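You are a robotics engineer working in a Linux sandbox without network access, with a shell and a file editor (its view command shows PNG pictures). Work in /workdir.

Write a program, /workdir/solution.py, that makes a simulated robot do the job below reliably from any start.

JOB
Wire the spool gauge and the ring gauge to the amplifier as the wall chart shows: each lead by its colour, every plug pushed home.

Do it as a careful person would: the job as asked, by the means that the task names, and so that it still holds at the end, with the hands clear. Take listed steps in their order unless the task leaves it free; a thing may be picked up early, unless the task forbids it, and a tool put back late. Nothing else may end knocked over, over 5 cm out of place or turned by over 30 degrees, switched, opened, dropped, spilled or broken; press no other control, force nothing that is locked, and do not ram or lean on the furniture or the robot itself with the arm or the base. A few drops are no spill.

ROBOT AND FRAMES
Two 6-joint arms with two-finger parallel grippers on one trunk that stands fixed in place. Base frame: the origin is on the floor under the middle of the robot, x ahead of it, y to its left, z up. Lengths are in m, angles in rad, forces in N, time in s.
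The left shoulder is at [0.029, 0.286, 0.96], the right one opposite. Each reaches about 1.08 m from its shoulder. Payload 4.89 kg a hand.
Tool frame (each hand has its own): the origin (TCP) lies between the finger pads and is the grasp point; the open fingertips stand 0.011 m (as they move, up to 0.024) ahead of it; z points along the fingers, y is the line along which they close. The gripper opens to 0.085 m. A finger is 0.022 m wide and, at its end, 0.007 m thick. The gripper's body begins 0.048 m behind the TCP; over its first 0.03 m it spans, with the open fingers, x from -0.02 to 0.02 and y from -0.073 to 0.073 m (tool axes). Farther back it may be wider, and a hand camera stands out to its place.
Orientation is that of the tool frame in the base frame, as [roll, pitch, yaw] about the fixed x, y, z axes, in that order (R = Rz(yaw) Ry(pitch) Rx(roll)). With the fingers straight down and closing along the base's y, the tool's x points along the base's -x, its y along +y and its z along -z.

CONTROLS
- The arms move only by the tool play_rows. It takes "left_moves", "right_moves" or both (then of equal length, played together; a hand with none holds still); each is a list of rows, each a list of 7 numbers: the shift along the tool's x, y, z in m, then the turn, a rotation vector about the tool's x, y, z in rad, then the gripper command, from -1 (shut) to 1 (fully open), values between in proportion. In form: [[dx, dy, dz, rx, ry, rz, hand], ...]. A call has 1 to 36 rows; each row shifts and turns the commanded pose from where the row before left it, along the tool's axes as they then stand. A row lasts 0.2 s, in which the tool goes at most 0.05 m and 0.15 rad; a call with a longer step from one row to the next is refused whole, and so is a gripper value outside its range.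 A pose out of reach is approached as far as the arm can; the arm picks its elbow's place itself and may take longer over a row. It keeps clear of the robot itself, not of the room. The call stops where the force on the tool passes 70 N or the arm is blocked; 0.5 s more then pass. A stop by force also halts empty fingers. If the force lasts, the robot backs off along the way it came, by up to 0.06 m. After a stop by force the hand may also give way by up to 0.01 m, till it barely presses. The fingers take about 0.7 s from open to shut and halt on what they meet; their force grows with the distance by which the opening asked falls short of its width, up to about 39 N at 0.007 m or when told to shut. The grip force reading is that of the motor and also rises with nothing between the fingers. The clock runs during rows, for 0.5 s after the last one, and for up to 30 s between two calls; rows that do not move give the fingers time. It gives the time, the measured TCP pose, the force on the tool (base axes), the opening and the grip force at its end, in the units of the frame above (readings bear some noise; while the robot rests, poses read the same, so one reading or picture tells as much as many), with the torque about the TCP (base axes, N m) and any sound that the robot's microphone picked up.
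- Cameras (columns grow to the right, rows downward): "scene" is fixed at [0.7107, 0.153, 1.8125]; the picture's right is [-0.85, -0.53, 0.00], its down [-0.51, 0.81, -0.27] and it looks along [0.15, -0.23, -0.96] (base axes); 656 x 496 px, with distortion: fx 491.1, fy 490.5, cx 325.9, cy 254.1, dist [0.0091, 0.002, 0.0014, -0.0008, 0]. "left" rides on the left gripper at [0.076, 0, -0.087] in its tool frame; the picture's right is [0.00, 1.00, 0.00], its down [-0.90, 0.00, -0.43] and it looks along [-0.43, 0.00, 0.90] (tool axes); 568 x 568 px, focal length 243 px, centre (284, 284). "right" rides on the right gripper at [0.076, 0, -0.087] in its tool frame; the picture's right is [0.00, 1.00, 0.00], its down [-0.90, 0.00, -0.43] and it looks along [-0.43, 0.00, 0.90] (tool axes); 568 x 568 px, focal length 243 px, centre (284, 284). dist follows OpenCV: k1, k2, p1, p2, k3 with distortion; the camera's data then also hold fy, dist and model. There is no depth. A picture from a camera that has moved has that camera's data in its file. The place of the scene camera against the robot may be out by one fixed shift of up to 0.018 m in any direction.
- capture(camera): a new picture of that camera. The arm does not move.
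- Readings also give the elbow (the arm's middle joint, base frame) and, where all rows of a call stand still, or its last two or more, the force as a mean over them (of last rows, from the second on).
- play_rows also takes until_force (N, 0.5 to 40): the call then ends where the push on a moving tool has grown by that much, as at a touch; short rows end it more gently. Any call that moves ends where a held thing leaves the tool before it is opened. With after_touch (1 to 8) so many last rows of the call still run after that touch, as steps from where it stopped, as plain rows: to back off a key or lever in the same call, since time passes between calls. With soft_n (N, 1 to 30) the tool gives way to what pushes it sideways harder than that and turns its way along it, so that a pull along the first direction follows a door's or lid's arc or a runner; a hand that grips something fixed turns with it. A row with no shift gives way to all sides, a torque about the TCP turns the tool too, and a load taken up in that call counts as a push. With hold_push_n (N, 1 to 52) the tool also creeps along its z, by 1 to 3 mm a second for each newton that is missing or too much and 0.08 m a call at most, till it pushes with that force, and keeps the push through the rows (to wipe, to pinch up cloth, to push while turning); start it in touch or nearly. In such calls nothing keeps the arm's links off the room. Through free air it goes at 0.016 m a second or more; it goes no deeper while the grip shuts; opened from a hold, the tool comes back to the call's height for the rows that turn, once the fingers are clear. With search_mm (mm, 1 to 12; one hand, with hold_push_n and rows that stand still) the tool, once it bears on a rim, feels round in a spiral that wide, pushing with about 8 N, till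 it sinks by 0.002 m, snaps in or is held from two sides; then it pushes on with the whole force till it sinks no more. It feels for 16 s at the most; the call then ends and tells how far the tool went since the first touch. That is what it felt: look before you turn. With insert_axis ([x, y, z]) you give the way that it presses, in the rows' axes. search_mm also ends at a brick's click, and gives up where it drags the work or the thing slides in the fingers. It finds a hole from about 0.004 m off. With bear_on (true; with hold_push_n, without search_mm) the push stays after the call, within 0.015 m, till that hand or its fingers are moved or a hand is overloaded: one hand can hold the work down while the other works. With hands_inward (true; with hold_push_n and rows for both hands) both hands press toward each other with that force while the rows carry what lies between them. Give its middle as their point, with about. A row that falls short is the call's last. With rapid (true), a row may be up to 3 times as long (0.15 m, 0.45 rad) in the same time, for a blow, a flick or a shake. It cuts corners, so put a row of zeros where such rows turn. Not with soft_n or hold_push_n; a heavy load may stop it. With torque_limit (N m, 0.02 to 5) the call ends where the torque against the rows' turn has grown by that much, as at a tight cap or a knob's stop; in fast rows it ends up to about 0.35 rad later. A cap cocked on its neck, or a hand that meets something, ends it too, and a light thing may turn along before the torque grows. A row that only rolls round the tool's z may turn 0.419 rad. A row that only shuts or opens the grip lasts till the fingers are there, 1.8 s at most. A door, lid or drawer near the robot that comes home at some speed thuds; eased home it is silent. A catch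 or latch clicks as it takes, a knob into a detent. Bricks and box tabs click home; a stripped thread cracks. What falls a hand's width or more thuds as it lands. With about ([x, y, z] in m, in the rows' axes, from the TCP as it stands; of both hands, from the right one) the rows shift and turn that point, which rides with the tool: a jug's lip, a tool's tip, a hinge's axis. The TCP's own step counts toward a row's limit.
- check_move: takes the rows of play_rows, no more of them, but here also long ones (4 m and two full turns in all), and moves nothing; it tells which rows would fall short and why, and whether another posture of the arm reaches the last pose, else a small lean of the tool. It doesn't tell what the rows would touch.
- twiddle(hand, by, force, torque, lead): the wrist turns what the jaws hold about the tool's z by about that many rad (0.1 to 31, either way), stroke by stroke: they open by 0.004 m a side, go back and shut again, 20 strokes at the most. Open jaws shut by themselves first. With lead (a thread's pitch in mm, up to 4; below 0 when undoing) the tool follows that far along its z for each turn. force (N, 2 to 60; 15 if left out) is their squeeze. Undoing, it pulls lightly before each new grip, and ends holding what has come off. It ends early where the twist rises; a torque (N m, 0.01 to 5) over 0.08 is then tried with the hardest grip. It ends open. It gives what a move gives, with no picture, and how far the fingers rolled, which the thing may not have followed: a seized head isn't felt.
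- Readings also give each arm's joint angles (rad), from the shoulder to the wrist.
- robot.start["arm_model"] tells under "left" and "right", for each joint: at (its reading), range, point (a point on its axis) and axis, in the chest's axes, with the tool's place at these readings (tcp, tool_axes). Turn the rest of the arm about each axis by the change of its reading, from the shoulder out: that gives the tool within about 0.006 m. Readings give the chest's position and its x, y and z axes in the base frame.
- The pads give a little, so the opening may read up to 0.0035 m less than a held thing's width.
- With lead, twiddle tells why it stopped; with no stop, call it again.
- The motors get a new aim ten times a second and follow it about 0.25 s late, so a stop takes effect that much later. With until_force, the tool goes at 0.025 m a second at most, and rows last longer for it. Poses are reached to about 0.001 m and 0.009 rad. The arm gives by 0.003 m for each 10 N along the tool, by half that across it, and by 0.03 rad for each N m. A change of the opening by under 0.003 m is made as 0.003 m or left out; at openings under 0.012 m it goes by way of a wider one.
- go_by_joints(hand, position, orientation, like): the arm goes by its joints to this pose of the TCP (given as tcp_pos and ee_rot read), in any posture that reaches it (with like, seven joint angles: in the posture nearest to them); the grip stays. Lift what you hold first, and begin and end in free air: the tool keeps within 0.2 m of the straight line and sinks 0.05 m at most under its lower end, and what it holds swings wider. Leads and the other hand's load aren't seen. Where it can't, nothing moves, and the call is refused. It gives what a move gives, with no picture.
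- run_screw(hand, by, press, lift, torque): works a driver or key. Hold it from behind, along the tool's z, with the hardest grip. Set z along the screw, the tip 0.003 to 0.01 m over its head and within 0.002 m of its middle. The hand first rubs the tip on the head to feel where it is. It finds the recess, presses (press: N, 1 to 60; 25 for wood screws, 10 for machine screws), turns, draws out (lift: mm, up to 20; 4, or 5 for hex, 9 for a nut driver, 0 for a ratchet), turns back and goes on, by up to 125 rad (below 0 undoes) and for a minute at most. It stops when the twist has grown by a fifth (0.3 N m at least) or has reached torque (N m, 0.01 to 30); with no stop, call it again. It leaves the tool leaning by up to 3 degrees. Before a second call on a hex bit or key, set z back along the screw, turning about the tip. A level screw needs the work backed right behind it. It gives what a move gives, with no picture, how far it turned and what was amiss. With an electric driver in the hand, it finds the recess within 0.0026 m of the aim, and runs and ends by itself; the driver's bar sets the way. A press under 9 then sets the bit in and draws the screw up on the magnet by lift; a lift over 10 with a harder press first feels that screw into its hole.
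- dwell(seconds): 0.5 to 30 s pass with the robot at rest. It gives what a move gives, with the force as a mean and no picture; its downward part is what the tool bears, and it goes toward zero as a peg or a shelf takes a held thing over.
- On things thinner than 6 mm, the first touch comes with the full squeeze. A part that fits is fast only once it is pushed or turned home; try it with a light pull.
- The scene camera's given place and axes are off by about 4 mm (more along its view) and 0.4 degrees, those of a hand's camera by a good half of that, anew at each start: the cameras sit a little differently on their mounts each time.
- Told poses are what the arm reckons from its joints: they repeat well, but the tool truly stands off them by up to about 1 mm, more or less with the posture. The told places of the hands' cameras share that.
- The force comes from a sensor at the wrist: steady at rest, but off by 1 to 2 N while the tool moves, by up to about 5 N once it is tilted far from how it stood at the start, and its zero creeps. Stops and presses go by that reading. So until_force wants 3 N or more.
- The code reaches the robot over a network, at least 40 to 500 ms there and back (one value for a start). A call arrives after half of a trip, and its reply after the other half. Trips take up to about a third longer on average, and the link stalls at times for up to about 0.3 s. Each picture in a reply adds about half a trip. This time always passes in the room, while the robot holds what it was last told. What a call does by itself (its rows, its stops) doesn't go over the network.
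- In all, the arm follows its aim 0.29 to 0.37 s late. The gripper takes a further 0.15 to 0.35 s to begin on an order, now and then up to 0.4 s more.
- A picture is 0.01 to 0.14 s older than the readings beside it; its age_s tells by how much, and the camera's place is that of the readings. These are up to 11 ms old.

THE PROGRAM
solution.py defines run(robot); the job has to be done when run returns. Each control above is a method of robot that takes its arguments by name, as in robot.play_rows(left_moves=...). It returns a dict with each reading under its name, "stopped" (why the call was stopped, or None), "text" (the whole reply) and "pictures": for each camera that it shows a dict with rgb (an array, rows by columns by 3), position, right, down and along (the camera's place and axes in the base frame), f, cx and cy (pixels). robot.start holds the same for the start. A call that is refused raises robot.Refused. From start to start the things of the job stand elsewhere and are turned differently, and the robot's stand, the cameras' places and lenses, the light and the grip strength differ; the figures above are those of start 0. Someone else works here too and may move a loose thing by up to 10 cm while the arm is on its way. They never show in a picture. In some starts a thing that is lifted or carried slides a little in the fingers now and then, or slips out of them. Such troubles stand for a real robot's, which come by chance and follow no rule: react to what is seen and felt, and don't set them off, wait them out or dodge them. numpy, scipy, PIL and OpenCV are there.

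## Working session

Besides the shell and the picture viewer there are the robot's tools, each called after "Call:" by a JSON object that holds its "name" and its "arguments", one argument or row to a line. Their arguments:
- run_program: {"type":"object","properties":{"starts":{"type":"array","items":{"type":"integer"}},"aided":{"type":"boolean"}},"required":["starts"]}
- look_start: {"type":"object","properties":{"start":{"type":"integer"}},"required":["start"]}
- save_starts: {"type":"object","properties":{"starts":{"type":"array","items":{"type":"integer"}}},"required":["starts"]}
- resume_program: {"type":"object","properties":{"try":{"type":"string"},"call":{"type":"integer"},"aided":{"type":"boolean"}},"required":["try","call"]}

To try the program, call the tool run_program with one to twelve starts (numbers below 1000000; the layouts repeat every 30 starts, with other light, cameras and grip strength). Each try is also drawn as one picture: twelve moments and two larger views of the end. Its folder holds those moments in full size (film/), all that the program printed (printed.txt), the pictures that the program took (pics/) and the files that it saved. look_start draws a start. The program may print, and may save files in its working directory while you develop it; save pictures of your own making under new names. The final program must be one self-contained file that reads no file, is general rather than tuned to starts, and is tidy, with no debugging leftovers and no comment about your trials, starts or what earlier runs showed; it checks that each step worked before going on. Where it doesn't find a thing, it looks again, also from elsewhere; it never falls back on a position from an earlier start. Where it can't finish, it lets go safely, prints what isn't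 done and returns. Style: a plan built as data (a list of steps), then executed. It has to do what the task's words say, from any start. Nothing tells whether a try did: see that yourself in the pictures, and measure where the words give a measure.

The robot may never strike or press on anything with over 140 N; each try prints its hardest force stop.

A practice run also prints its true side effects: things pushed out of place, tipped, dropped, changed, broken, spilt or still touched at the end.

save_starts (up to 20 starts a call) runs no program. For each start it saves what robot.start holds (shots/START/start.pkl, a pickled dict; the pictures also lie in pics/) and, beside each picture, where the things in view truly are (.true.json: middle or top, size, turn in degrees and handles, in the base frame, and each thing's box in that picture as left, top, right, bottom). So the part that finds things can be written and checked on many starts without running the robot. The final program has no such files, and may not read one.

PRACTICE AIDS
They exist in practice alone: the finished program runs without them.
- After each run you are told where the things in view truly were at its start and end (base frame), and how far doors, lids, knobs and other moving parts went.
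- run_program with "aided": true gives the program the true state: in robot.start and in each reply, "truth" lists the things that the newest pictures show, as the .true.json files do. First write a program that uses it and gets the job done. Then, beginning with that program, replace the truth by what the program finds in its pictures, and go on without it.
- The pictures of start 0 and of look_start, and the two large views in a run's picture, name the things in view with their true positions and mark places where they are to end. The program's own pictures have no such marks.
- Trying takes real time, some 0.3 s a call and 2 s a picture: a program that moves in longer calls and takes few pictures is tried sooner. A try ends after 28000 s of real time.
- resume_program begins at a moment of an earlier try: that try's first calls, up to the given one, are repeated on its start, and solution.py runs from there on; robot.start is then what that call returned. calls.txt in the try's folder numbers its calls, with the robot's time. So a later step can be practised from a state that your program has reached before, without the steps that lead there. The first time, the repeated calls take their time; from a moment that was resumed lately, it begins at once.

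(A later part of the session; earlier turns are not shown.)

Call:
{"name": "run_program", "arguments": {
  "starts": [2,3,4,5,6,8,9,12,13,15,16,17],
  "aided": true
}}

```text
start 2: the program ran to its end; ended at 22 s after 15 calls; force stops 0; side effects: none; picture: runs/009_start2/film.png
truly, at the start (base frame, m): yellow lead middle [0.623, 0.207, 0.743]; yellow plug middle [0.732, 0.23, 0.746], turned 90.0 degrees; yellow plug middle [0.732, 0.182, 0.746], turned 90.0 degrees; red lead middle [0.628, 0.104, 0.743]; red plug middle [0.739, 0.118, 0.746], turned 85.0 degrees; red plug middle [0.735, 0.07, 0.746], turned 85.0 degrees; blue lead middle [0.658, -0.003, 0.743]; blue plug middle [0.764, 0.034, 0.746], turned 97.0 degrees; blue plug middle [0.77, -0.013, 0.746], turned 97.0 degrees; white lead middle [0.662, -0.119, 0.743]; white plug middle [0.761, -0.076, 0.746], turned 95.0 degrees; white plug middle [0.777, -0.123, 0.746], turned 101.0 degrees; green lead middle [0.629, -0.157, 0.744]; green plug middle [0.736, -0.191, 0.746], turned 60.0 degrees; green plug middle [0.712, -0.232, 0.746], turned 61.0 degrees; brass end stop middle [0.72, -0.325, 0.758], turned -90.0 degrees
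truly, at the end (base frame, m): yellow lead middle [0.623, 0.207, 0.743]; yellow plug middle [0.732, 0.23, 0.746], turned 90.0 degrees; yellow plug middle [0.732, 0.182, 0.746], turned 90.0 degrees; red lead middle [0.628, 0.104, 0.743]; red plug middle [0.739, 0.118, 0.746], turned 85.0 degrees; red plug middle [0.735, 0.07, 0.746], turned 85.0 degrees; blue lead middle [0.658, -0.003, 0.743]; blue plug middle [0.764, 0.034, 0.746], turned 97.0 degrees; blue plug middle [0.77, -0.013, 0.746], turned 97.0 degrees; white lead middle [0.662, -0.119, 0.743]; white plug middle [0.761, -0.076, 0.746], turned 95.0 degrees; white plug middle [0.777, -0.123, 0.746], turned 101.0 degrees; green lead middle [0.629, -0.157, 0.744]; green plug middle [0.736, -0.191, 0.746], turned 60.0 degrees; green plug middle [0.712, -0.232, 0.746], turned 61.0 degrees; vee block middle [0.68, -0.38, 0.758], turned -90.0 degrees
0.8678382 [0.852  0.006  0.7735 0.    ]

start 3: the program ran to its end; ended at 24 s after 15 calls; force stops 0; side effects: none; picture: runs/009_start3/film.png
truly, at the start (base frame, m): yellow lead middle [0.636, 0.311, 0.744]; yellow plug middle [0.728, 0.374, 0.746], turned 109.0 degrees; yellow plug middle [0.747, 0.329, 0.747], turned 111.0 degrees; red lead middle [0.668, 0.287, 0.743]; red plug middle [0.78, 0.279, 0.746], turned 73.0 degrees; red plug middle [0.766, 0.232, 0.746], turned 77.0 degrees; blue lead middle [0.682, 0.152, 0.743]; blue plug middle [0.788, 0.19, 0.746], turned 98.0 degrees; blue plug middle [0.794, 0.143, 0.746], turned 98.0 degrees; white lead middle [0.638, -0.028, 0.743]; white plug middle [0.738, 0.022, 0.746], turned 104.0 degrees; white plug middle [0.749, -0.017, 0.747], turned 107.0 degrees; green lead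 middle [0.657, -0.062, 0.744]; green plug middle [0.767, -0.099, 0.746], turned 60.0 degrees; green plug middle [0.733, -0.139, 0.746], turned 61.0 degrees; brass end stop middle [0.72, -0.225, 0.758], turned -90.0 degrees
truly, at the end (base frame, m): yellow lead middle [0.636, 0.311, 0.744]; yellow plug middle [0.728, 0.374, 0.746], turned 109.0 degrees; yellow plug middle [0.747, 0.329, 0.747], turned 111.0 degrees; red lead middle [0.668, 0.287, 0.743]; red plug middle [0.78, 0.279, 0.746], turned 73.0 degrees; red plug middle [0.766, 0.232, 0.746], turned 77.0 degrees; blue lead middle [0.682, 0.152, 0.743]; blue plug middle [0.788, 0.19, 0.746], turned 98.0 degrees; blue plug middle [0.794, 0.143, 0.746], turned 98.0 degrees; white lead middle [0.638, -0.028, 0.743]; white plug middle [0.738, 0.022, 0.746], turned 104.0 degrees; white plug middle [0.749, -0.017, 0.747], turned 107.0 degrees; green lead middle [0.657, -0.062, 0.744]; green plug middle [0.767, -0.099, 0.746], turned 60.0 degrees; green plug middle [0.733, -0.139, 0.746], turned 61.0 degrees; test shaft middle [0.665, -0.405, 0.765], turned 180.0 degrees
0.85875547 [0.852 0.102 0.775 0.   ]

start 4: the program ran to its end; ended at 21 s after 15 calls; force stops 0; side effects: none; picture: runs/009_start4/film.png
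truly, at the start (base frame, m): yellow lead middle [0.661, 0.187, 0.744]; yellow plug middle [0.742, 0.262, 0.746], turned 119.0 degrees; yellow plug middle [0.768, 0.222, 0.747], turned 120.0 degrees; red lead middle [0.682, 0.159, 0.744]; red plug middle [0.799, 0.144, 0.746], turned 68.0 degrees; red plug middle [0.769, 0.097, 0.746], turned 72.0 degrees; blue lead middle [0.631, -0.026, 0.743]; blue plug middle [0.733, 0.02, 0.746], turned 102.0 degrees; blue plug middle [0.742, -0.027, 0.746], turned 102.0 degrees; white lead middle [0.633, -0.147, 0.743]; white plug middle [0.736, -0.105, 0.746], turned 100.0 degrees; white plug middle [0.745, -0.152, 0.746], turned 100.0 degrees; green lead middle [0.685, -0.267, 0.743]; green plug middle [0.771, -0.196, 0.746], turned 117.0 degrees; green plug middle [0.793, -0.238, 0.746], turned 117.0 degrees; vee block middle [0.68, -0.38, 0.758], turned -90.0 degrees
truly, at the end (base frame, m): yellow lead middle [0.661, 0.187, 0.744]; yellow plug middle [0.742, 0.262, 0.746], turned 119.0 degrees; yellow plug middle [0.768, 0.222, 0.747], turned 120.0 degrees; red lead middle [0.682, 0.159, 0.744]; red plug middle [0.799, 0.144, 0.746], turned 68.0 degrees; red plug middle [0.769, 0.097, 0.746], turned 72.0 degrees; blue lead middle [0.631, -0.026, 0.743]; blue plug middle [0.733, 0.02, 0.746], turned 102.0 degrees; blue plug middle [0.742, -0.027, 0.746], turned 102.0 degrees; white lead middle [0.633, -0.147, 0.743]; white plug middle [0.736, -0.105, 0.746], turned 100.0 degrees; white plug middle [0.745, -0.152, 0.746], turned 100.0 degrees; green lead middle [0.685, -0.267, 0.743]; green plug middle [0.771, -0.196, 0.746], turned 117.0 degrees; green plug middle [0.793, -0.238, 0.746], turned 117.0 degrees; vee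 block middle [0.68, -0.38, 0.758], turned -90.0 degrees
0.8902968 [0.852  0.006  0.7675 0.    ]

start 5: the program ran to its end; ended at 20 s after 15 calls; force stops 0; side effects: none; picture: runs/009_start5/film.png
truly, at the start (base frame, m): yellow lead middle [0.644, 0.171, 0.744]; yellow plug middle [0.749, 0.208, 0.746], turned 98.0 degrees; yellow plug middle [0.755, 0.16, 0.746], turned 98.0 degrees; red lead middle [0.655, 0.098, 0.744]; red plug middle [0.763, 0.091, 0.746], turned 73.0 degrees; red plug middle [0.756, 0.044, 0.746], turned 73.0 degrees; blue lead middle [0.645, -0.053, 0.744]; blue plug middle [0.75, -0.016, 0.746], turned 99.0 degrees; blue plug middle [0.757, -0.063, 0.746], turned 94.0 degrees; white lead middle [0.643, -0.116, 0.744]; white plug middle [0.755, -0.12, 0.746], turned 75.0 degrees; white plug middle [0.743, -0.167, 0.746], turned 76.0 degrees; green lead middle [0.687, -0.307, 0.743]; green plug middle [0.789, -0.261, 0.746], turned 102.0 degrees; green plug middle [0.799, -0.308, 0.746], turned 102.0 degrees; brass end stop middle [0.72, -0.375, 0.758], turned -90.0 degrees
truly, at the end (base frame, m): yellow lead middle [0.644, 0.171, 0.744]; yellow plug middle [0.749, 0.208, 0.746], turned 98.0 degrees; yellow plug middle [0.755, 0.16, 0.746], turned 98.0 degrees; red lead middle [0.655, 0.098, 0.744]; red plug middle [0.763, 0.091, 0.746], turned 73.0 degrees; red plug middle [0.756, 0.044, 0.746], turned 73.0 degrees; blue lead middle [0.645, -0.053, 0.744]; blue plug middle [0.75, -0.016, 0.746], turned 99.0 degrees; blue plug middle [0.757, -0.063, 0.746], turned 94.0 degrees; white lead middle [0.643, -0.116, 0.744]; white plug middle [0.755, -0.12, 0.746], turned 75.0 degrees; white plug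 middle [0.743, -0.167, 0.746], turned 76.0 degrees; green lead middle [0.687, -0.307, 0.743]; green plug middle [0.789, -0.261, 0.746], turned 102.0 degrees; green plug middle [0.799, -0.308, 0.746], turned 102.0 degrees; brass end stop middle [0.72, -0.375, 0.758], turned -90.0 degrees
0.87488925 [ 0.848  -0.0435  0.775   0.    ]

start 6: the program ran to its end; ended at 21 s after 15 calls; force stops 0; side effects: none; picture: runs/009_start6/film.png
truly, at the start (base frame, m): yellow lead middle [0.657, 0.261, 0.743]; yellow plug middle [0.768, 0.268, 0.746], turned 81.0 degrees; yellow plug middle [0.761, 0.22, 0.746], turned 81.0 degrees; red lead middle [0.591, 0.113, 0.743]; red plug middle [0.702, 0.125, 0.746], turned 84.0 degrees; red plug middle [0.697, 0.078, 0.746], turned 84.0 degrees; blue lead middle [0.684, -0.031, 0.743]; blue plug middle [0.783, 0.022, 0.746], turned 106.0 degrees; blue plug middle [0.796, -0.024, 0.746], turned 103.0 degrees; white lead middle [0.619, -0.114, 0.744]; white plug middle [0.718, -0.06, 0.746], turned 107.0 degrees; white plug middle [0.729, -0.107, 0.746], turned 106.0 degrees; green lead middle [0.715, -0.162, 0.743]; green plug middle [0.795, -0.08, 0.746], turned 116.0 degrees; green plug middle [0.816, -0.123, 0.746], turned 116.0 degrees; brass end stop middle [0.72, -0.325, 0.758], turned -90.0 degrees
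truly, at the end (base frame, m): yellow lead middle [0.657, 0.261, 0.743]; yellow plug middle [0.768, 0.268, 0.746], turned 81.0 degrees; yellow plug middle [0.761, 0.22, 0.746], turned 81.0 degrees; red lead middle [0.591, 0.113, 0.743]; red plug middle [0.702, 0.125, 0.746], turned 84.0 degrees; red plug middle [0.697, 0.078, 0.746], turned 84.0 degrees; blue lead middle [0.684, -0.031, 0.743]; blue plug middle [0.783, 0.022, 0.746], turned 106.0 degrees; blue plug middle [0.796, -0.024, 0.746], turned 103.0 degrees; white lead middle [0.619, -0.114, 0.744]; white plug middle [0.718, -0.06, 0.746], turned 107.0 degrees; white plug middle [0.729, -0.107, 0.746], turned 106.0 degrees; green lead middle [0.715, -0.162, 0.743]; green plug middle [0.795, -0.08, 0.746], turned 116.0 degrees; green plug middle [0.816, -0.123, 0.746], turned 116.0 degrees; vee block middle [0.68, -0.38, 0.758], turned -90.0 degrees
0.899584 [0.852  0.006  0.7705 0.    ]

start 8: the program ran to its end; ended at 22 s after 15 calls; force stops 0; side effects: none; picture: runs/009_start8/film.png
truly, at the start (base frame, m): yellow lead middle [0.586, 0.243, 0.743]; yellow plug middle [0.697, 0.256, 0.746], turned 85.0 degrees; yellow plug middle [0.692, 0.208, 0.746], turned 84.0 degrees; red lead middle [0.611, 0.152, 0.743]; red plug middle [0.717, 0.116, 0.746], turned 59.0 degrees; red plug middle [0.692, 0.075, 0.746], turned 59.0 degrees; blue lead middle [0.716, 0.055, 0.743]; blue plug middle [0.793, 0.141, 0.746], turned 97.0 degrees; blue plug middle [0.8, 0.093, 0.746], turned 97.0 degrees; white lead middle [0.645, -0.063, 0.743]; white plug middle [0.757, -0.063, 0.746], turned 78.0 degrees; white plug middle [0.747, -0.11, 0.746], turned 78.0 degrees; green lead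 middle [0.615, -0.254, 0.743]; green plug middle [0.714, -0.203, 0.746], turned 105.0 degrees; green plug middle [0.726, -0.25, 0.746], turned 105.0 degrees; brass end stop middle [0.72, -0.325, 0.758], turned -90.0 degrees
truly, at the end (base frame, m): yellow lead middle [0.586, 0.243, 0.743]; yellow plug middle [0.697, 0.256, 0.746], turned 85.0 degrees; yellow plug middle [0.692, 0.208, 0.746], turned 84.0 degrees; red lead middle [0.611, 0.152, 0.743]; red plug middle [0.717, 0.116, 0.746], turned 59.0 degrees; red plug middle [0.692, 0.075, 0.746], turned 59.0 degrees; blue lead middle [0.716, 0.055, 0.743]; blue plug middle [0.793, 0.141, 0.746], turned 97.0 degrees; blue plug middle [0.8, 0.093, 0.746], turned 97.0 degrees; white lead middle [0.645, -0.063, 0.743]; white plug middle [0.757, -0.063, 0.746], turned 78.0 degrees; white plug middle [0.747, -0.11, 0.746], turned 78.0 degrees; green lead middle [0.615, -0.254, 0.743]; green plug middle [0.714, -0.203, 0.746], turned 105.0 degrees; green plug middle [0.726, -0.25, 0.746], turned 105.0 degrees; vee block middle [0.68, -0.38, 0.758], turned -90.0 degrees
0.88100386 [0.848  0.0075 0.7735 0.    ]

start 9: the program ran to its end; ended at 26 s after 15 calls; force stops 0; side effects: none; picture: runs/009_start9/film.png
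truly, at the start (base frame, m): yellow lead middle [0.658, 0.291, 0.743]; yellow plug middle [0.769, 0.305, 0.746], turned 85.0 degrees; yellow plug middle [0.765, 0.257, 0.746], turned 85.0 degrees; red lead middle [0.611, 0.122, 0.743]; red plug middle [0.705, 0.181, 0.746], turned 110.0 degrees; red plug middle [0.722, 0.136, 0.746], turned 107.0 degrees; blue lead middle [0.622, 0.056, 0.744]; blue plug middle [0.734, 0.065, 0.746], turned 83.0 degrees; blue plug middle [0.727, 0.018, 0.746], turned 80.0 degrees; white lead middle [0.672, -0.041, 0.743]; white plug middle [0.784, -0.036, 0.746], turned 80.0 degrees; white plug middle [0.775, -0.083, 0.746], turned 80.0 degrees; green lead middle [0.695, -0.132, 0.743]; green plug middle [0.806, -0.126, 0.746], turned 81.0 degrees; green plug middle [0.799, -0.173, 0.746], turned 81.0 degrees; brass end stop middle [0.72, -0.275, 0.758], turned -90.0 degrees
truly, at the end (base frame, m): yellow lead middle [0.658, 0.291, 0.743]; yellow plug middle [0.769, 0.305, 0.746], turned 85.0 degrees; yellow plug middle [0.765, 0.257, 0.746], turned 85.0 degrees; red lead middle [0.611, 0.122, 0.743]; red plug middle [0.705, 0.181, 0.746], turned 110.0 degrees; red plug middle [0.722, 0.136, 0.746], turned 107.0 degrees; blue lead middle [0.622, 0.056, 0.744]; blue plug middle [0.734, 0.065, 0.746], turned 83.0 degrees; blue plug middle [0.727, 0.018, 0.746], turned 80.0 degrees; white lead middle [0.672, -0.041, 0.743]; white plug middle [0.784, -0.036, 0.746], turned 80.0 degrees; white plug middle [0.775, -0.083, 0.746], turned 80.0 degrees; green lead middle [0.695, -0.132, 0.743]; green plug middle [0.806, -0.126, 0.746], turned 81.0 degrees; green plug middle [0.799, -0.173, 0.746], turned 81.0 degrees; vee block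 middle [0.68, -0.33, 0.758], turned -90.0 degrees
0.8869297 [0.852  0.054  0.7735 0.    ]

start 12: the program ran to its end; ended at 22 s after 15 calls; force stops 0; side effects: none; picture: runs/009_start12/film.png
truly, at the start (base frame, m): yellow lead middle [0.586, 0.208, 0.743]; yellow plug middle [0.691, 0.247, 0.746], turned 98.0 degrees; yellow plug middle [0.697, 0.2, 0.746], turned 98.0 degrees; red lead middle [0.619, 0.087, 0.744]; red plug middle [0.721, 0.137, 0.746], turned 104.0 degrees; red plug middle [0.729, 0.091, 0.747], turned 107.0 degrees; blue lead middle [0.662, 0.038, 0.744]; blue plug middle [0.777, 0.04, 0.746], turned 82.0 degrees; blue plug middle [0.762, -0.006, 0.746], turned 80.0 degrees; white lead middle [0.626, -0.029, 0.744]; white plug middle [0.73, -0.048, 0.746], turned 65.0 degrees; white plug middle [0.721, -0.096, 0.746], turned 67.0 degrees; green lead middle [0.676, -0.125, 0.743]; green plug middle [0.79, -0.119, 0.746], turned 76.0 degrees; green plug middle [0.778, -0.166, 0.746], turned 76.0 degrees; brass end stop middle [0.72, -0.325, 0.758], turned -90.0 degrees
truly, at the end (base frame, m): yellow lead middle [0.586, 0.208, 0.743]; yellow plug middle [0.691, 0.247, 0.746], turned 98.0 degrees; yellow plug middle [0.697, 0.2, 0.746], turned 98.0 degrees; red lead middle [0.619, 0.087, 0.744]; red plug middle [0.721, 0.137, 0.746], turned 104.0 degrees; red plug middle [0.729, 0.091, 0.747], turned 107.0 degrees; blue lead middle [0.662, 0.038, 0.744]; blue plug middle [0.777, 0.04, 0.746], turned 82.0 degrees; blue plug middle [0.762, -0.006, 0.746], turned 80.0 degrees; white lead middle [0.626, -0.029, 0.744]; white plug middle [0.73, -0.048, 0.746], turned 65.0 degrees; white plug middle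 [0.721, -0.096, 0.746], turned 67.0 degrees; green lead middle [0.676, -0.125, 0.743]; green plug middle [0.79, -0.119, 0.746], turned 76.0 degrees; green plug middle [0.778, -0.166, 0.746], turned 76.0 degrees; vee block middle [0.68, -0.38, 0.758], turned -90.0 degrees
0.89292735 [0.848  0.0045 0.772  0.    ]

start 13: the program ran to its end; ended at 22 s after 15 calls; force stops 0; side effects: none; picture: runs/009_start13/film.png
truly, at the start (base frame, m): yellow lead middle [0.7, 0.361, 0.743]; yellow plug middle [0.804, 0.321, 0.746], turned 57.0 degrees; yellow plug middle [0.777, 0.281, 0.746], turned 57.0 degrees; red lead middle [0.678, 0.11, 0.744]; red plug middle [0.759, 0.188, 0.746], turned 121.0 degrees; red plug middle [0.783, 0.146, 0.746], turned 123.0 degrees; blue lead middle [0.635, 0.093, 0.744]; blue plug middle [0.745, 0.064, 0.747], turned 62.0 degrees; blue plug middle [0.721, 0.022, 0.746], turned 65.0 degrees; white lead middle [0.657, -0.087, 0.743]; white plug middle [0.754, -0.032, 0.746], turned 107.0 degrees; white plug middle [0.768, -0.078, 0.746], turned 107.0 degrees; green lead middle [0.638, -0.184, 0.743]; green plug middle [0.742, -0.143, 0.746], turned 99.0 degrees; green plug middle [0.749, -0.191, 0.746], turned 99.0 degrees; brass end stop middle [0.72, -0.275, 0.758], turned -90.0 degrees
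truly, at the end (base frame, m): yellow lead middle [0.7, 0.361, 0.743]; yellow plug middle [0.804, 0.321, 0.746], turned 57.0 degrees; yellow plug middle [0.777, 0.281, 0.746], turned 57.0 degrees; red lead middle [0.678, 0.11, 0.744]; red plug middle [0.759, 0.188, 0.746], turned 121.0 degrees; red plug middle [0.783, 0.146, 0.746], turned 123.0 degrees; blue lead middle [0.635, 0.093, 0.744]; blue plug middle [0.745, 0.064, 0.747], turned 62.0 degrees; blue plug middle [0.721, 0.022, 0.746], turned 65.0 degrees; white lead middle [0.657, -0.087, 0.743]; white plug middle [0.754, -0.032, 0.746], turned 107.0 degrees; white plug middle [0.768, -0.078, 0.746], turned 107.0 degrees; green lead middle [0.638, -0.184, 0.743]; green plug middle [0.742, -0.143, 0.746], turned 99.0 degrees; green plug middle [0.749, -0.191, 0.746], turned 99.0 degrees; vee block middle [0.68, -0.33, 0.758], turned -90.0 degrees
0.8778717 [0.852  0.054  0.7735 0.    ]

start 15: the program ran to its end; ended at 25 s after 15 calls; force stops 0; side effects: none; picture: runs/009_start15/film.png
truly, at the start (base frame, m): yellow lead middle [0.602, 0.271, 0.743]; yellow plug middle [0.709, 0.238, 0.746], turned 61.0 degrees; yellow plug middle [0.685, 0.197, 0.746], turned 61.0 degrees; red lead middle [0.66, 0.184, 0.744]; red plug middle [0.766, 0.152, 0.746], turned 61.0 degrees; red plug middle [0.743, 0.11, 0.746], turned 61.0 degrees; blue lead middle [0.642, 0.066, 0.743]; blue plug middle [0.754, 0.061, 0.746], turned 75.0 degrees; blue plug middle [0.742, 0.015, 0.746], turned 75.0 degrees; white lead middle [0.611, -0.05, 0.743]; white plug middle [0.722, -0.044, 0.746], turned 81.0 degrees; white plug middle [0.715, -0.092, 0.746], turned 81.0 degrees; green lead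 middle [0.691, -0.262, 0.743]; green plug middle [0.797, -0.227, 0.746], turned 96.0 degrees; green plug middle [0.802, -0.275, 0.746], turned 96.0 degrees; vee block middle [0.68, -0.38, 0.758], turned -90.0 degrees
truly, at the end (base frame, m): yellow lead middle [0.602, 0.271, 0.743]; yellow plug middle [0.709, 0.238, 0.746], turned 61.0 degrees; yellow plug middle [0.685, 0.197, 0.746], turned 61.0 degrees; red lead middle [0.66, 0.184, 0.744]; red plug middle [0.766, 0.152, 0.746], turned 61.0 degrees; red plug middle [0.743, 0.11, 0.746], turned 61.0 degrees; blue lead middle [0.642, 0.066, 0.743]; blue plug middle [0.754, 0.061, 0.746], turned 75.0 degrees; blue plug middle [0.742, 0.015, 0.746], turned 75.0 degrees; white lead middle [0.611, -0.05, 0.743]; white plug middle [0.722, -0.044, 0.746], turned 81.0 degrees; white plug middle [0.715, -0.092, 0.746], turned 81.0 degrees; green lead middle [0.691, -0.262, 0.743]; green plug middle [0.797, -0.227, 0.746], turned 96.0 degrees; green plug middle [0.802, -0.275, 0.746], turned 96.0 degrees; vee block middle [0.68, -0.38, 0.758], turned -90.0 degrees
0.88868046 [0.848  0.0045 0.7735 0.    ]

start 16: the program ran to its end; ended at 20 s after 15 calls; force stops 0; side effects: none; picture: runs/009_start16/film.png
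truly, at the start (base frame, m): yellow lead middle [0.616, 0.209, 0.743]; yellow plug middle [0.727, 0.226, 0.746], turned 86.0 degrees; yellow plug middle [0.724, 0.178, 0.746], turned 86.0 degrees; red lead middle [0.692, 0.107, 0.743]; red plug middle [0.798, 0.073, 0.746], turned 60.0 degrees; red plug middle [0.775, 0.032, 0.746], turned 60.0 degrees; blue lead middle [0.654, -0.069, 0.743]; blue plug middle [0.757, -0.021, 0.746], turned 103.0 degrees; blue plug middle [0.764, -0.067, 0.746], turned 102.0 degrees; white lead middle [0.65, -0.129, 0.745]; white plug middle [0.759, -0.152, 0.746], turned 69.0 degrees; white plug middle [0.742, -0.19, 0.746], turned 67.0 degrees; green lead middle [0.632, -0.241, 0.743]; green plug middle [0.744, -0.242, 0.746], turned 77.0 degrees; green plug middle [0.733, -0.289, 0.746], turned 77.0 degrees; brass end stop middle [0.72, -0.375, 0.758], turned -90.0 degrees
truly, at the end (base frame, m): yellow lead middle [0.616, 0.209, 0.743]; yellow plug middle [0.727, 0.226, 0.746], turned 86.0 degrees; yellow plug middle [0.724, 0.178, 0.746], turned 86.0 degrees; red lead middle [0.692, 0.107, 0.743]; red plug middle [0.798, 0.073, 0.746], turned 60.0 degrees; red plug middle [0.775, 0.032, 0.746], turned 60.0 degrees; blue lead middle [0.654, -0.069, 0.743]; blue plug middle [0.757, -0.021, 0.746], turned 103.0 degrees; blue plug middle [0.764, -0.067, 0.746], turned 102.0 degrees; white lead middle [0.65, -0.129, 0.745]; white plug middle [0.759, -0.152, 0.746], turned 69.0 degrees; white plug middle [0.742, -0.19, 0.746], turned 67.0 degrees; green lead middle [0.632, -0.241, 0.743]; green plug middle [0.744, -0.242, 0.746], turned 77.0 degrees; green plug middle [0.733, -0.289, 0.746], turned 77.0 degrees; brass end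 stop middle [0.72, -0.375, 0.758], turned -90.0 degrees
0.8497814 [ 0.844 -0.051  0.775  0.   ]

start 17: the program ran to its end; ended at 26 s after 15 calls; force stops 0; side effects: none; picture: runs/009_start17/film.png
truly, at the start (base frame, m): yellow lead middle [0.69, 0.356, 0.743]; yellow plug middle [0.799, 0.334, 0.746], turned 66.0 degrees; yellow plug middle [0.78, 0.29, 0.746], turned 66.0 degrees; red lead middle [0.75, 0.246, 0.743]; red plug middle [0.854, 0.294, 0.746], turned 90.0 degrees; red plug middle [0.854, 0.246, 0.746], turned 90.0 degrees; blue lead middle [0.708, 0.077, 0.744]; blue plug middle [0.815, 0.125, 0.746], turned 105.0 degrees; blue plug middle [0.813, 0.082, 0.747], turned 106.0 degrees; white lead middle [0.723, 0.047, 0.743]; white plug middle [0.833, 0.037, 0.746], turned 72.0 degrees; white plug middle [0.819, -0.009, 0.746], turned 72.0 degrees; green lead middle [0.725, -0.059, 0.743]; green plug middle [0.835, -0.076, 0.746], turned 69.0 degrees; green plug middle [0.818, -0.121, 0.746], turned 69.0 degrees; vee block middle [0.73, -0.28, 0.758], turned -90.0 degrees
truly, at the end (base frame, m): yellow lead middle [0.69, 0.356, 0.743]; yellow plug middle [0.799, 0.334, 0.746], turned 66.0 degrees; yellow plug middle [0.78, 0.29, 0.746], turned 66.0 degrees; red lead middle [0.75, 0.246, 0.743]; red plug middle [0.854, 0.294, 0.746], turned 90.0 degrees; red plug middle [0.854, 0.246, 0.746], turned 90.0 degrees; blue lead middle [0.708, 0.077, 0.744]; blue plug middle [0.815, 0.125, 0.746], turned 105.0 degrees; blue plug middle [0.813, 0.082, 0.747], turned 106.0 degrees; white lead middle [0.723, 0.047, 0.743]; white plug middle [0.833, 0.037, 0.746], turned 72.0 degrees; white plug middle [0.819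, -0.009, 0.746], turned 72.0 degrees; green lead middle [0.725, -0.059, 0.743]; green plug middle [0.835, -0.076, 0.746], turned 69.0 degrees; green plug middle [0.818, -0.121, 0.746], turned 69.0 degrees; test shaft middle [0.715, -0.405, 0.765], turned 180.0 degrees
0.8726972 [0.904  0.105  0.7705 0.    ]
```

```bash
cd /workdir; ls; ls runs; cat p_base.py; cat p_aided.py
```

```text
cam.py
explib.py
mont.py
p_aided.py
p_base.py
pics
runs
seq.py
shots
solution.py
start0
stats.py
tmp
tri.py
002_start1
004_start0
005_start0
006_start0
007_start0
008_start0
008_start17
008_start23
008_start3
009_start12
009_start13
009_start15
009_start16
009_start17
009_start2
009_start3
009_start4
009_start5
009_start6
009_start8
009_start9
import cv2
import numpy as np
from scipy import ndimage
from scipy.optimize import least_squares
from scipy.spatial.transform import Rotation

UP = np.array([0.0, 0.0, 1.0])
SOCKETS = {"A": 0.262, "B": 0.220, "C": 0.178, "1": 0.084, "2": 0.042, "3": 0.0,
           "4": -0.042, "5": -0.084, "D": -0.183, "E": -0.227}
RING_RADIUS, HOLE_RADIUS = 0.0087, 0.0032

class View:
    """A picture with its camera's place, corrected by the camera's mounting error."""
    def __init__(self, picture, mount=np.zeros(6)):
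        self.picture = picture
        self.rgb = np.ascontiguousarray(picture["rgb"][..., :3], dtype=np.float32)
        self.focal = picture["f"]
        self.centre = np.array([picture["cx"], picture["cy"]]) - 0.5
        self.set_mount(mount)

    def set_mount(self, mount):
        axes = np.array([self.picture[k] for k in ("right", "down", "along")], float)
        self.position = np.array(self.picture["position"], float) + mount[:3] @ axes
        self.axes = Rotation.from_rotvec(mount[3:]).as_matrix() @ axes

    def project(self, points):
        local = (np.asarray(points) - self.position) @ self.axes.T
        return local[..., :2] / np.maximum(local[..., 2:], 1e-3) * self.focal + self.centre

    def sample(self, image, points, outside=0.0):
        pixels = self.project(points).astype(np.float32)
        return cv2.remap(image, pixels, None, cv2.INTER_LINEAR,
                         borderMode=cv2.BORDER_CONSTANT, borderValue=(outside,) * 3)

def grid(origin, rows, row_axis, columns, column_axis):
    return origin + rows[:, None, None] * row_axis + columns[None, :, None] * column_axis

def ring_template(cell):
    span = np.arange(-round(0.011 / cell), round(0.011 / cell) + 1) * cell
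    radius = np.hypot(*np.meshgrid(span, span))
    inside = np.minimum(RING_RADIUS - radius, radius - HOLE_RADIUS)
    return np.clip(0.5 + inside / max(cell, 0.001), 0, 1).astype(np.float32)

def ring_scores(view, centre, left, half_width, half_height, cell):
    template = ring_template(cell)
    pad = len(template) // 2
    rows, columns = (np.arange(-round(h / cell) - pad, round(h / cell) + pad + 1) * cell for h in (half_height, half_width))
    face = view.sample(view.rgb.mean(2), grid(centre, rows, UP, columns, left))
    scores = cv2.matchTemplate(face, template, cv2.TM_CCOEFF_NORMED)
    return np.nan_to_num(scores), rows[pad:-pad], columns[pad:-pad]

def find_socket_row(view):
    cell, best = 0.0015, (0, None)
    left = np.array([0.0, 1.0, 0.0])
    for x in np.arange(0.72, 1.0, 0.004):
        scores, heights, places = ring_scores(view, np.array([x, 0, 0.775]), left, 0.55, 0.04, cell)
        scores = cv2.dilate(np.clip(scores, 0, 1) ** 2, np.ones((2, 2)))
        total = np.mean([ndimage.shift(scores, (0, -round(y / cell)), order=0) for y in SOCKETS.values()], 0)
        row, column = np.unravel_index(total.argmax(), total.shape)
        if total.max() > best[0]:
            best = (total.max(), np.array([x, places[column], 0.775 + heights[row], 0.0]))
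    return best

def peak_offset(a, b, c):
    return 0.5 * (a - c) / min(a - 2 * b + c, -1e-9)

def find_ring(view, guess, left, reach):
    cell = 0.0004
    scores, heights, places = ring_scores(view, guess, left, reach, reach, cell)
    row, column = np.unravel_index(scores.argmax(), scores.shape)
    if not (0 < row < len(heights) - 1 and 0 < column < len(places) - 1):
        return None, 0
    height = heights[row] + cell * peak_offset(*scores[row - 1:row + 2, column])
    place = places[column] + cell * peak_offset(*scores[row, column - 1:column + 2])
    return view.project(guess + height * UP + place * left), scores.max()
import pickle
np.set_printoptions(precision=4,suppress=True,linewidth=200)
TILT=np.radians(15)
def hand_rotation(yaw, tilt=TILT):
    return Rotation.from_euler("ZY", [yaw, np.pi - tilt]) * Rotation.from_euler("z", 0)
def heading(yaw): return np.array([np.cos(yaw),np.sin(yaw),0])
LOG=[]
class Arm:
    def __init__(s, robot, side):
        s.robot,s.side=robot,side; s.reading=robot.start; s.grip=1.0; s.mount=np.zeros(6)
        s.aim_position,s.aim_rotation=s.position,s.rotation
    @property
    def position(s): return np.array(s.reading[s.side+'_tcp_pos'])
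    @property
    def rotation(s): return Rotation.from_euler('xyz',s.reading[s.side+'_ee_rot'])
    @property
    def force(s): return np.array(s.reading[s.side+'_contact_force'])
    @property
    def opening(s): return s.reading[s.side+'_opening']
    def move(s,position,rotation=None,opening=None,step=0.035,rest=0,free=True,**options):
        rotation=s.aim_rotation if rotation is None else rotation
        if opening is not None: s.grip=opening/0.0425-1
        shift=np.asarray(position)-s.aim_position; turn=(s.aim_rotation.inv()*rotation).as_rotvec()
        n=int(max(1,np.ceil(np.linalg.norm(shift)/step),np.ceil(np.linalg.norm(turn)/0.12)))
        rows=[[*(s.aim_rotation*Rotation.from_rotvec(turn*i/n)).inv().apply(shift/n),*(turn/n),s.grip] for i in range(n)]+[[0]*6+[s.grip]]*rest
        s.reading=s.robot.play_rows(**{s.side+'_moves':np.array(rows).tolist()},**options)
        if s.reading['stopped']:
            part=np.clip((s.position-s.aim_position)@shift/max(shift@shift,1e-12),0,1)
            s.aim_position=s.aim_position+part*shift; s.aim_rotation=s.aim_rotation*Rotation.from_rotvec(turn*part)
        else:
            s.aim_position,s.aim_rotation=np.array(position,float),rotation
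        err=s.position-s.aim_position; rerr=(s.aim_rotation.inv()*s.rotation).as_rotvec()
        extra=[l for l in s.reading['text'].split('\n') if not l.startswith(('left','right','chest','t:','stopped'))]
        print('  ',s.side,s.reading['t'],s.position,'err',(err*1000).round(1),(rerr*1000).round(0),'F',s.force,s.opening,(s.reading['stopped'] or '')[:60],extra)
        if free:
            s.aim_position=s.aim_position+0.3*err; s.aim_rotation=s.aim_rotation*Rotation.from_rotvec(0.3*rerr)
        return s.reading
    def look(s,tag):
        r=s.robot.capture(camera=s.side); p=r['pictures'][s.side]
        s.truth=r.get('truth')
        LOG.append(dict(tag=tag,side=s.side,pic=p,truth=s.truth,mount=s.mount.copy(),tcp=s.position,rot=s.rotation.as_matrix(),opening=s.opening))
        return View(p,s.mount)
def calibrate(arm,row,sign):
    views=[];O=[]
    L=np.array([0,1.,0])
    for dx,dy,dz,tilt,yaw in [(-0.07,0.13,0.09,0,0),(-0.06,0.05,0.06,15,40),(-0.06,0.13,0.06,15,-40),(-0.06,0.13,0.06,45,0),(-0.05,0.2,0.04,20,0),(-0.05,0.05,0.04,20,0)]:
        arm.move(row[:3]+[dx,dy*sign,dz],hand_rotation(np.radians(yaw*sign),np.radians(tilt)),rest=1)
        v=arm.look('cal');views.append(v)
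        for k,y in enumerate(SOCKETS.values()):
            px,sc=find_ring(v,row[:3]+y*L,L,0.01)
            if sc>0.85:O.append((v,k,px))
    P0=np.array([row[:3]+y*L for y in SOCKETS.values()])
    def res(x):
        for v in views: v.set_mount(x[4:10])
        P=x[:3]+np.array(list(SOCKETS.values()))[:,None]*heading(x[3]+np.pi/2)
        return np.r_[np.concatenate([(v.project(P[k])-px)/0.3 for v,k,px in O]),x[4:10]/([.003]*3+[.005]*3)]
    r=least_squares(res,np.r_[row,np.zeros(6)],x_scale=1e-3,loss='soft_l1')
    arm.mount=r.x[4:];arm.row=r.x[:4]
    print('cal',arm.side,len(O),r.x,r.fun.std())
def run(robot):
    try: run2(robot)
    finally: pickle.dump(LOG,open('log.pkl','wb'))
def run2(robot):
    arms={s:Arm(robot,s) for s in('left','right')}
    sg={'left':1,'right':-1}
    park=lambda a:a.move([0.6,0.33*sg[a.side],1.0],hand_rotation(0,0),0.085)
    park(arms['right'])
    a=arms['left'];a.move([0.68,0.08,0.92],hand_rotation(0,np.radians(35)),rest=1)
    sc,row=find_socket_row(a.look('survey'));print(sc,row)
    for s,a in arms.items():
        calibrate(a,row,sg[s]); a.move(a.position+[-0.03,0,0.08]);park(a)
    off=np.array([-0.004,0,0.0200])
    plan=[('blue','C',1,'left'),('blue','1',1,'left'),('red','A',1,'left'),('red','2',1,'left'),('yellow','B',1,'left'),('yellow','3',1,'left'),('green','D',-1,'right'),('green','5',1,'right'),('white','E',-1,'right'),('white','4',1,'right')]
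    for k,(col,sock,which,s) in enumerate(plan):
        a=arms[s]; row=a.row; print('=====',col,sock)
        a.move(row[:3]+[-0.094,0.14*sg[s],0.13],hand_rotation(0,0),0.085,rest=1);a.look('over')
        P=[t for t in a.truth if t['name']==col+' plug' and t['centre'][2]<0.76]
        print(P)
        if not P: continue
        t=max(P,key=lambda t:t['centre'][1]*which)
        yaw=np.radians(t['yaw']-90);R=hand_rotation(yaw);c=np.array(t['centre']);c[2]=row[2]-0.026
        p=c-R.apply(off)
        a.move(p+[0,0,0.06],R,0.024,rest=1);a.look('pre '+col)
        a.move(p,step=0.015,until_force=5)
        a.move(p,opening=0); a.look('grasped '+col)
        a.move(p+[0,0,0.055],step=0.02)
        if abs(a.opening-0.0124)>0.001:
            print('BAD GRASP');a.move(p);a.move(p,opening=0.03);a.move(p+[0,0,0.08]);continue
        R=hand_rotation(row[3]);f=heading(row[3]);S=row[:3]+SOCKETS[sock]*heading(row[3]+np.pi/2)
        q=S-0.023*f-R.apply(off)
        a.move(q-0.025*f+[0,0,0.03],R,step=0.02)
        a.move(q-0.009*f,step=0.015,rest=1);a.look('held '+col)
        print([t for t in a.truth if t['name']==col+' plug'])
        a.move(q-0.003*f)
        r=a.move(q+0.022*f,step=0.002,free=False,until_force=30)
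        print('depth',(a.position-q)@f)
        a.look('in '+col)
        print([t for t in a.truth if t['name']==col+' plug'])
        a.move(a.position,free=False)
        a.move(a.aim_position,opening=0.026,free=False)
        a.move(a.position+[-0.005,0,0.04],rest=1);a.look('after '+col)
        a.move(a.position+[-0.02,0,0.05])
        if k==5 or k==9:
            a.move(row[:3]+[-0.094,0.14*sg[s],0.13],hand_rotation(0,0),0.085,rest=1);a.look('over');park(a)
    robot.capture(camera='scene')
```

```bash
cd /workdir; cat solution.py | tail -80; cat seq.py; cat mont.py; cat cam.py
```

```text
    row, column = np.unravel_index(scores.argmax(), scores.shape)
    if not (0 < row < len(heights) - 1 and 0 < column < len(places) - 1):
        return None, 0
    height = heights[row] + cell * peak_offset(*scores[row - 1:row + 2, column])
    place = places[column] + cell * peak_offset(*scores[row, column - 1:column + 2])
    return view.project(guess + height * UP + place * left), scores.max()
import pickle
np.set_printoptions(precision=4,suppress=True,linewidth=200)
TILT=np.radians(15)
def hand_rotation(yaw, tilt=TILT):
    return Rotation.from_euler("ZY", [yaw, np.pi - tilt]) * Rotation.from_euler("z", 0)
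def heading(yaw): return np.array([np.cos(yaw),np.sin(yaw),0])
LOG=[]
class Arm:
    def __init__(s, robot, side):
        s.robot,s.side=robot,side; s.reading=robot.start; s.grip=1.0; s.mount=np.zeros(6)
        s.aim_position,s.aim_rotation=s.position,s.rotation
    @property
    def position(s): return np.array(s.reading[s.side+'_tcp_pos'])
    @property
    def rotation(s): return Rotation.from_euler('xyz',s.reading[s.side+'_ee_rot'])
    @property
    def force(s): return np.array(s.reading[s.side+'_contact_force'])
    @property
    def opening(s): return s.reading[s.side+'_opening']
    def move(s,position,rotation=None,opening=None,step=0.035,rest=0,free=True,**options):
        rotation=s.aim_rotation if rotation is None else rotation
        if opening is not None: s.grip=opening/0.0425-1
        shift=np.asarray(position)-s.aim_position; turn=(s.aim_rotation.inv()*rotation).as_rotvec()
        n=int(max(1,np.ceil(np.linalg.norm(shift)/step),np.ceil(np.linalg.norm(turn)/0.12)))
        rows=[[*(s.aim_rotation*Rotation.from_rotvec(turn*i/n)).inv().apply(shift/n),*(turn/n),s.grip] for i in range(n)]+[[0]*6+[s.grip]]*rest
        s.reading=s.robot.play_rows(**{s.side+'_moves':np.array(rows).tolist()},**options)
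        if s.reading['stopped']:
            part=np.clip((s.position-s.aim_position)@shift/max(shift@shift,1e-12),0,1)
            s.aim_position=s.aim_position+part*shift; s.aim_rotation=s.aim_rotation*Rotation.from_rotvec(turn*part)
        else:
            s.aim_position,s.aim_rotation=np.array(position,float),rotation
        err=s.position-s.aim_position; rerr=(s.aim_rotation.inv()*s.rotation).as_rotvec()
        extra=[l for l in s.reading['text'].split('\n') if not l.startswith(('left','right','chest','t:','stopped'))]
        0 and print('  ',s.side,s.reading['t'],s.position,'err',(err*1000).round(1),(rerr*1000).round(0),'F',s.force,s.opening,(s.reading['stopped'] or '')[:60],extra)
        if free:
            s.aim_position=s.aim_position+0.3*err; s.aim_rotation=s.aim_rotation*Rotation.from_rotvec(0.3*rerr)
        return s.reading
    def look(s,tag):
        r=s.robot.capture(camera=s.side); p=r['pictures'][s.side]
        s.truth=r.get('truth')
        LOG.append(dict(tag=tag,side=s.side,pic=p,truth=s.truth,mount=s.mount.copy(),tcp=s.position,rot=s.rotation.as_matrix(),opening=s.opening))
        return View(p,s.mount)
def calibrate(arm,row,sign):
    views=[];O=[]
    L=np.array([0,1.,0])
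    for dx,dy,dz,tilt,yaw in [(-0.07,0.13,0.09,0,0),(-0.06,0.05,0.06,15,40),(-0.06,0.13,0.06,15,-40),(-0.06,0.13,0.06,45,0),(-0.05,0.2,0.04,20,0),(-0.05,0.05,0.04,20,0)]:
        arm.move(row[:3]+[dx,dy*sign,dz],hand_rotation(np.radians(yaw*sign),np.radians(tilt)),rest=1)
        v=arm.look('cal');views.append(v)
        for k,y in enumerate(SOCKETS.values()):
            px,sc=find_ring(v,row[:3]+y*L,L,0.01)
            if sc>0.85:O.append((v,k,px))
    P0=np.array([row[:3]+y*L for y in SOCKETS.values()])
    def res(x):
        for v in views: v.set_mount(x[4:10])
        P=x[:3]+np.array(list(SOCKETS.values()))[:,None]*heading(x[3]+np.pi/2)
        return np.r_[np.concatenate([(v.project(P[k])-px)/0.3 for v,k,px in O]),x[4:10]/([.003]*3+[.005]*3)]
    r=least_squares(res,np.r_[row,np.zeros(6)],x_scale=1e-3,loss='soft_l1')
    arm.mount=r.x[4:];arm.row=r.x[:4]
    print('cal',arm.side,len(O),r.x,r.fun.std())
def run(robot):
    try: run2(robot)
    finally: pickle.dump(LOG,open('log.pkl','wb'))
def run2(robot):
    arms={s:Arm(robot,s) for s in('left','right')}
    sg={'left':1,'right':-1}
    park=lambda a:a.move([0.6,0.33*sg[a.side],1.0],hand_rotation(0,0),0.085)
    park(arms['right'])
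    a=arms['left'];a.move([0.68,0.08,0.92],hand_rotation(0,np.radians(35)),rest=1)
    sc,row=find_socket_row(a.look('survey'));print(sc,row);LOG[-1]['row']=row
    for s,ys in (('left',(0.28,0.16,0.04)),('right',(-0.07,-0.19))):
        a=arms[s]
        for y in ys:
            a.move(row[:3]+[-0.115,y,0.115],hand_rotation(0,0),0.085,rest=1);a.look('over')
        park(a)
import sys,pickle,numpy as np,cv2
from p_base import *
from mont import mont
def top(e,cx,cy,cell=0.0009,h=0.36,w=0.5):
    v=View(e['pic'],e['mount'])
    P=grid(np.array([cx,cy,0.746]),np.arange(0,h,cell),np.array([-1.,0,0]),np.arange(-w/2,w/2,cell),np.array([0,-1.,0]))
    return v.sample(v.rgb,P)[...,::-1].clip(0,255).astype(np.uint8)
if __name__=='__main__':
    L=pickle.load(open(sys.argv[1]+'/log.pkl','rb'))
    ims=[top(e,e['tcp'][0]+0.14,e['tcp'][1]) for e in L if e['tag']=='over']
    mont(ims,4,sys.argv[2],0.9)
import sys,cv2,numpy as np
def mont(ims,cols,out,scale=1):
    ims=[cv2.resize(i,None,fx=scale,fy=scale,interpolation=cv2.INTER_AREA if scale<1 else cv2.INTER_CUBIC) for i in ims]
    h=max(i.shape[0] for i in ims);w=max(i.shape[1] for i in ims)
    rows=(len(ims)+cols-1)//cols
    M=np.zeros((rows*h,cols*w,3),np.uint8)
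    for k,i in enumerate(ims):
        if i.ndim==2:i=cv2.cvtColor(i,cv2.COLOR_GRAY2BGR)
        M[k//cols*h:k//cols*h+i.shape[0],k%cols*w:k%cols*w+i.shape[1]]=i
    cv2.imwrite(out,M)
if __name__=='__main__':
    mont([cv2.imread(f) for f in sys.argv[4:]],int(sys.argv[2]),sys.argv[1],float(sys.argv[3]))
import numpy as np,cv2,pickle,json
def project(p,P):
    P=np.asarray(P,float); d=P-np.asarray(p['position'])
    x=d@np.asarray(p['right']);y=d@np.asarray(p['down']);z=d@np.asarray(p['along'])
    x=x/z;y=y/z
    if p.get('dist') is not None:
        k1,k2,p1,p2,k3=p['dist'];r2=x*x+y*y;g=1+k1*r2+k2*r2*r2+k3*r2**3
        x,y=x*g+2*p1*x*y+p2*(r2+2*x*x),y*g+p1*(r2+2*y*y)+2*p2*x*y
    return np.stack([p['f']*x+p['cx'],p.get('fy',p['f'])*y+p['cy']],-1)
def rect(p,o,u,v,nu,nv,interp=cv2.INTER_CUBIC):
    U,V=np.meshgrid(np.arange(nu),np.arange(nv))
    P=np.asarray(o)+U[...,None]*np.asarray(u)+V[...,None]*np.asarray(v)
    m=project(p,P).astype(np.float32)-0.5
    return cv2.remap(np.ascontiguousarray(p['rgb']),m[...,0],m[...,1],interp)
def start(s): return pickle.load(open(f'/workdir/shots/{s}/start.pkl','rb'))
def load(f):
    p=json.load(open(f.replace('.png','.json')));p['rgb']=cv2.imread(f)[...,::-1].copy();return p
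```

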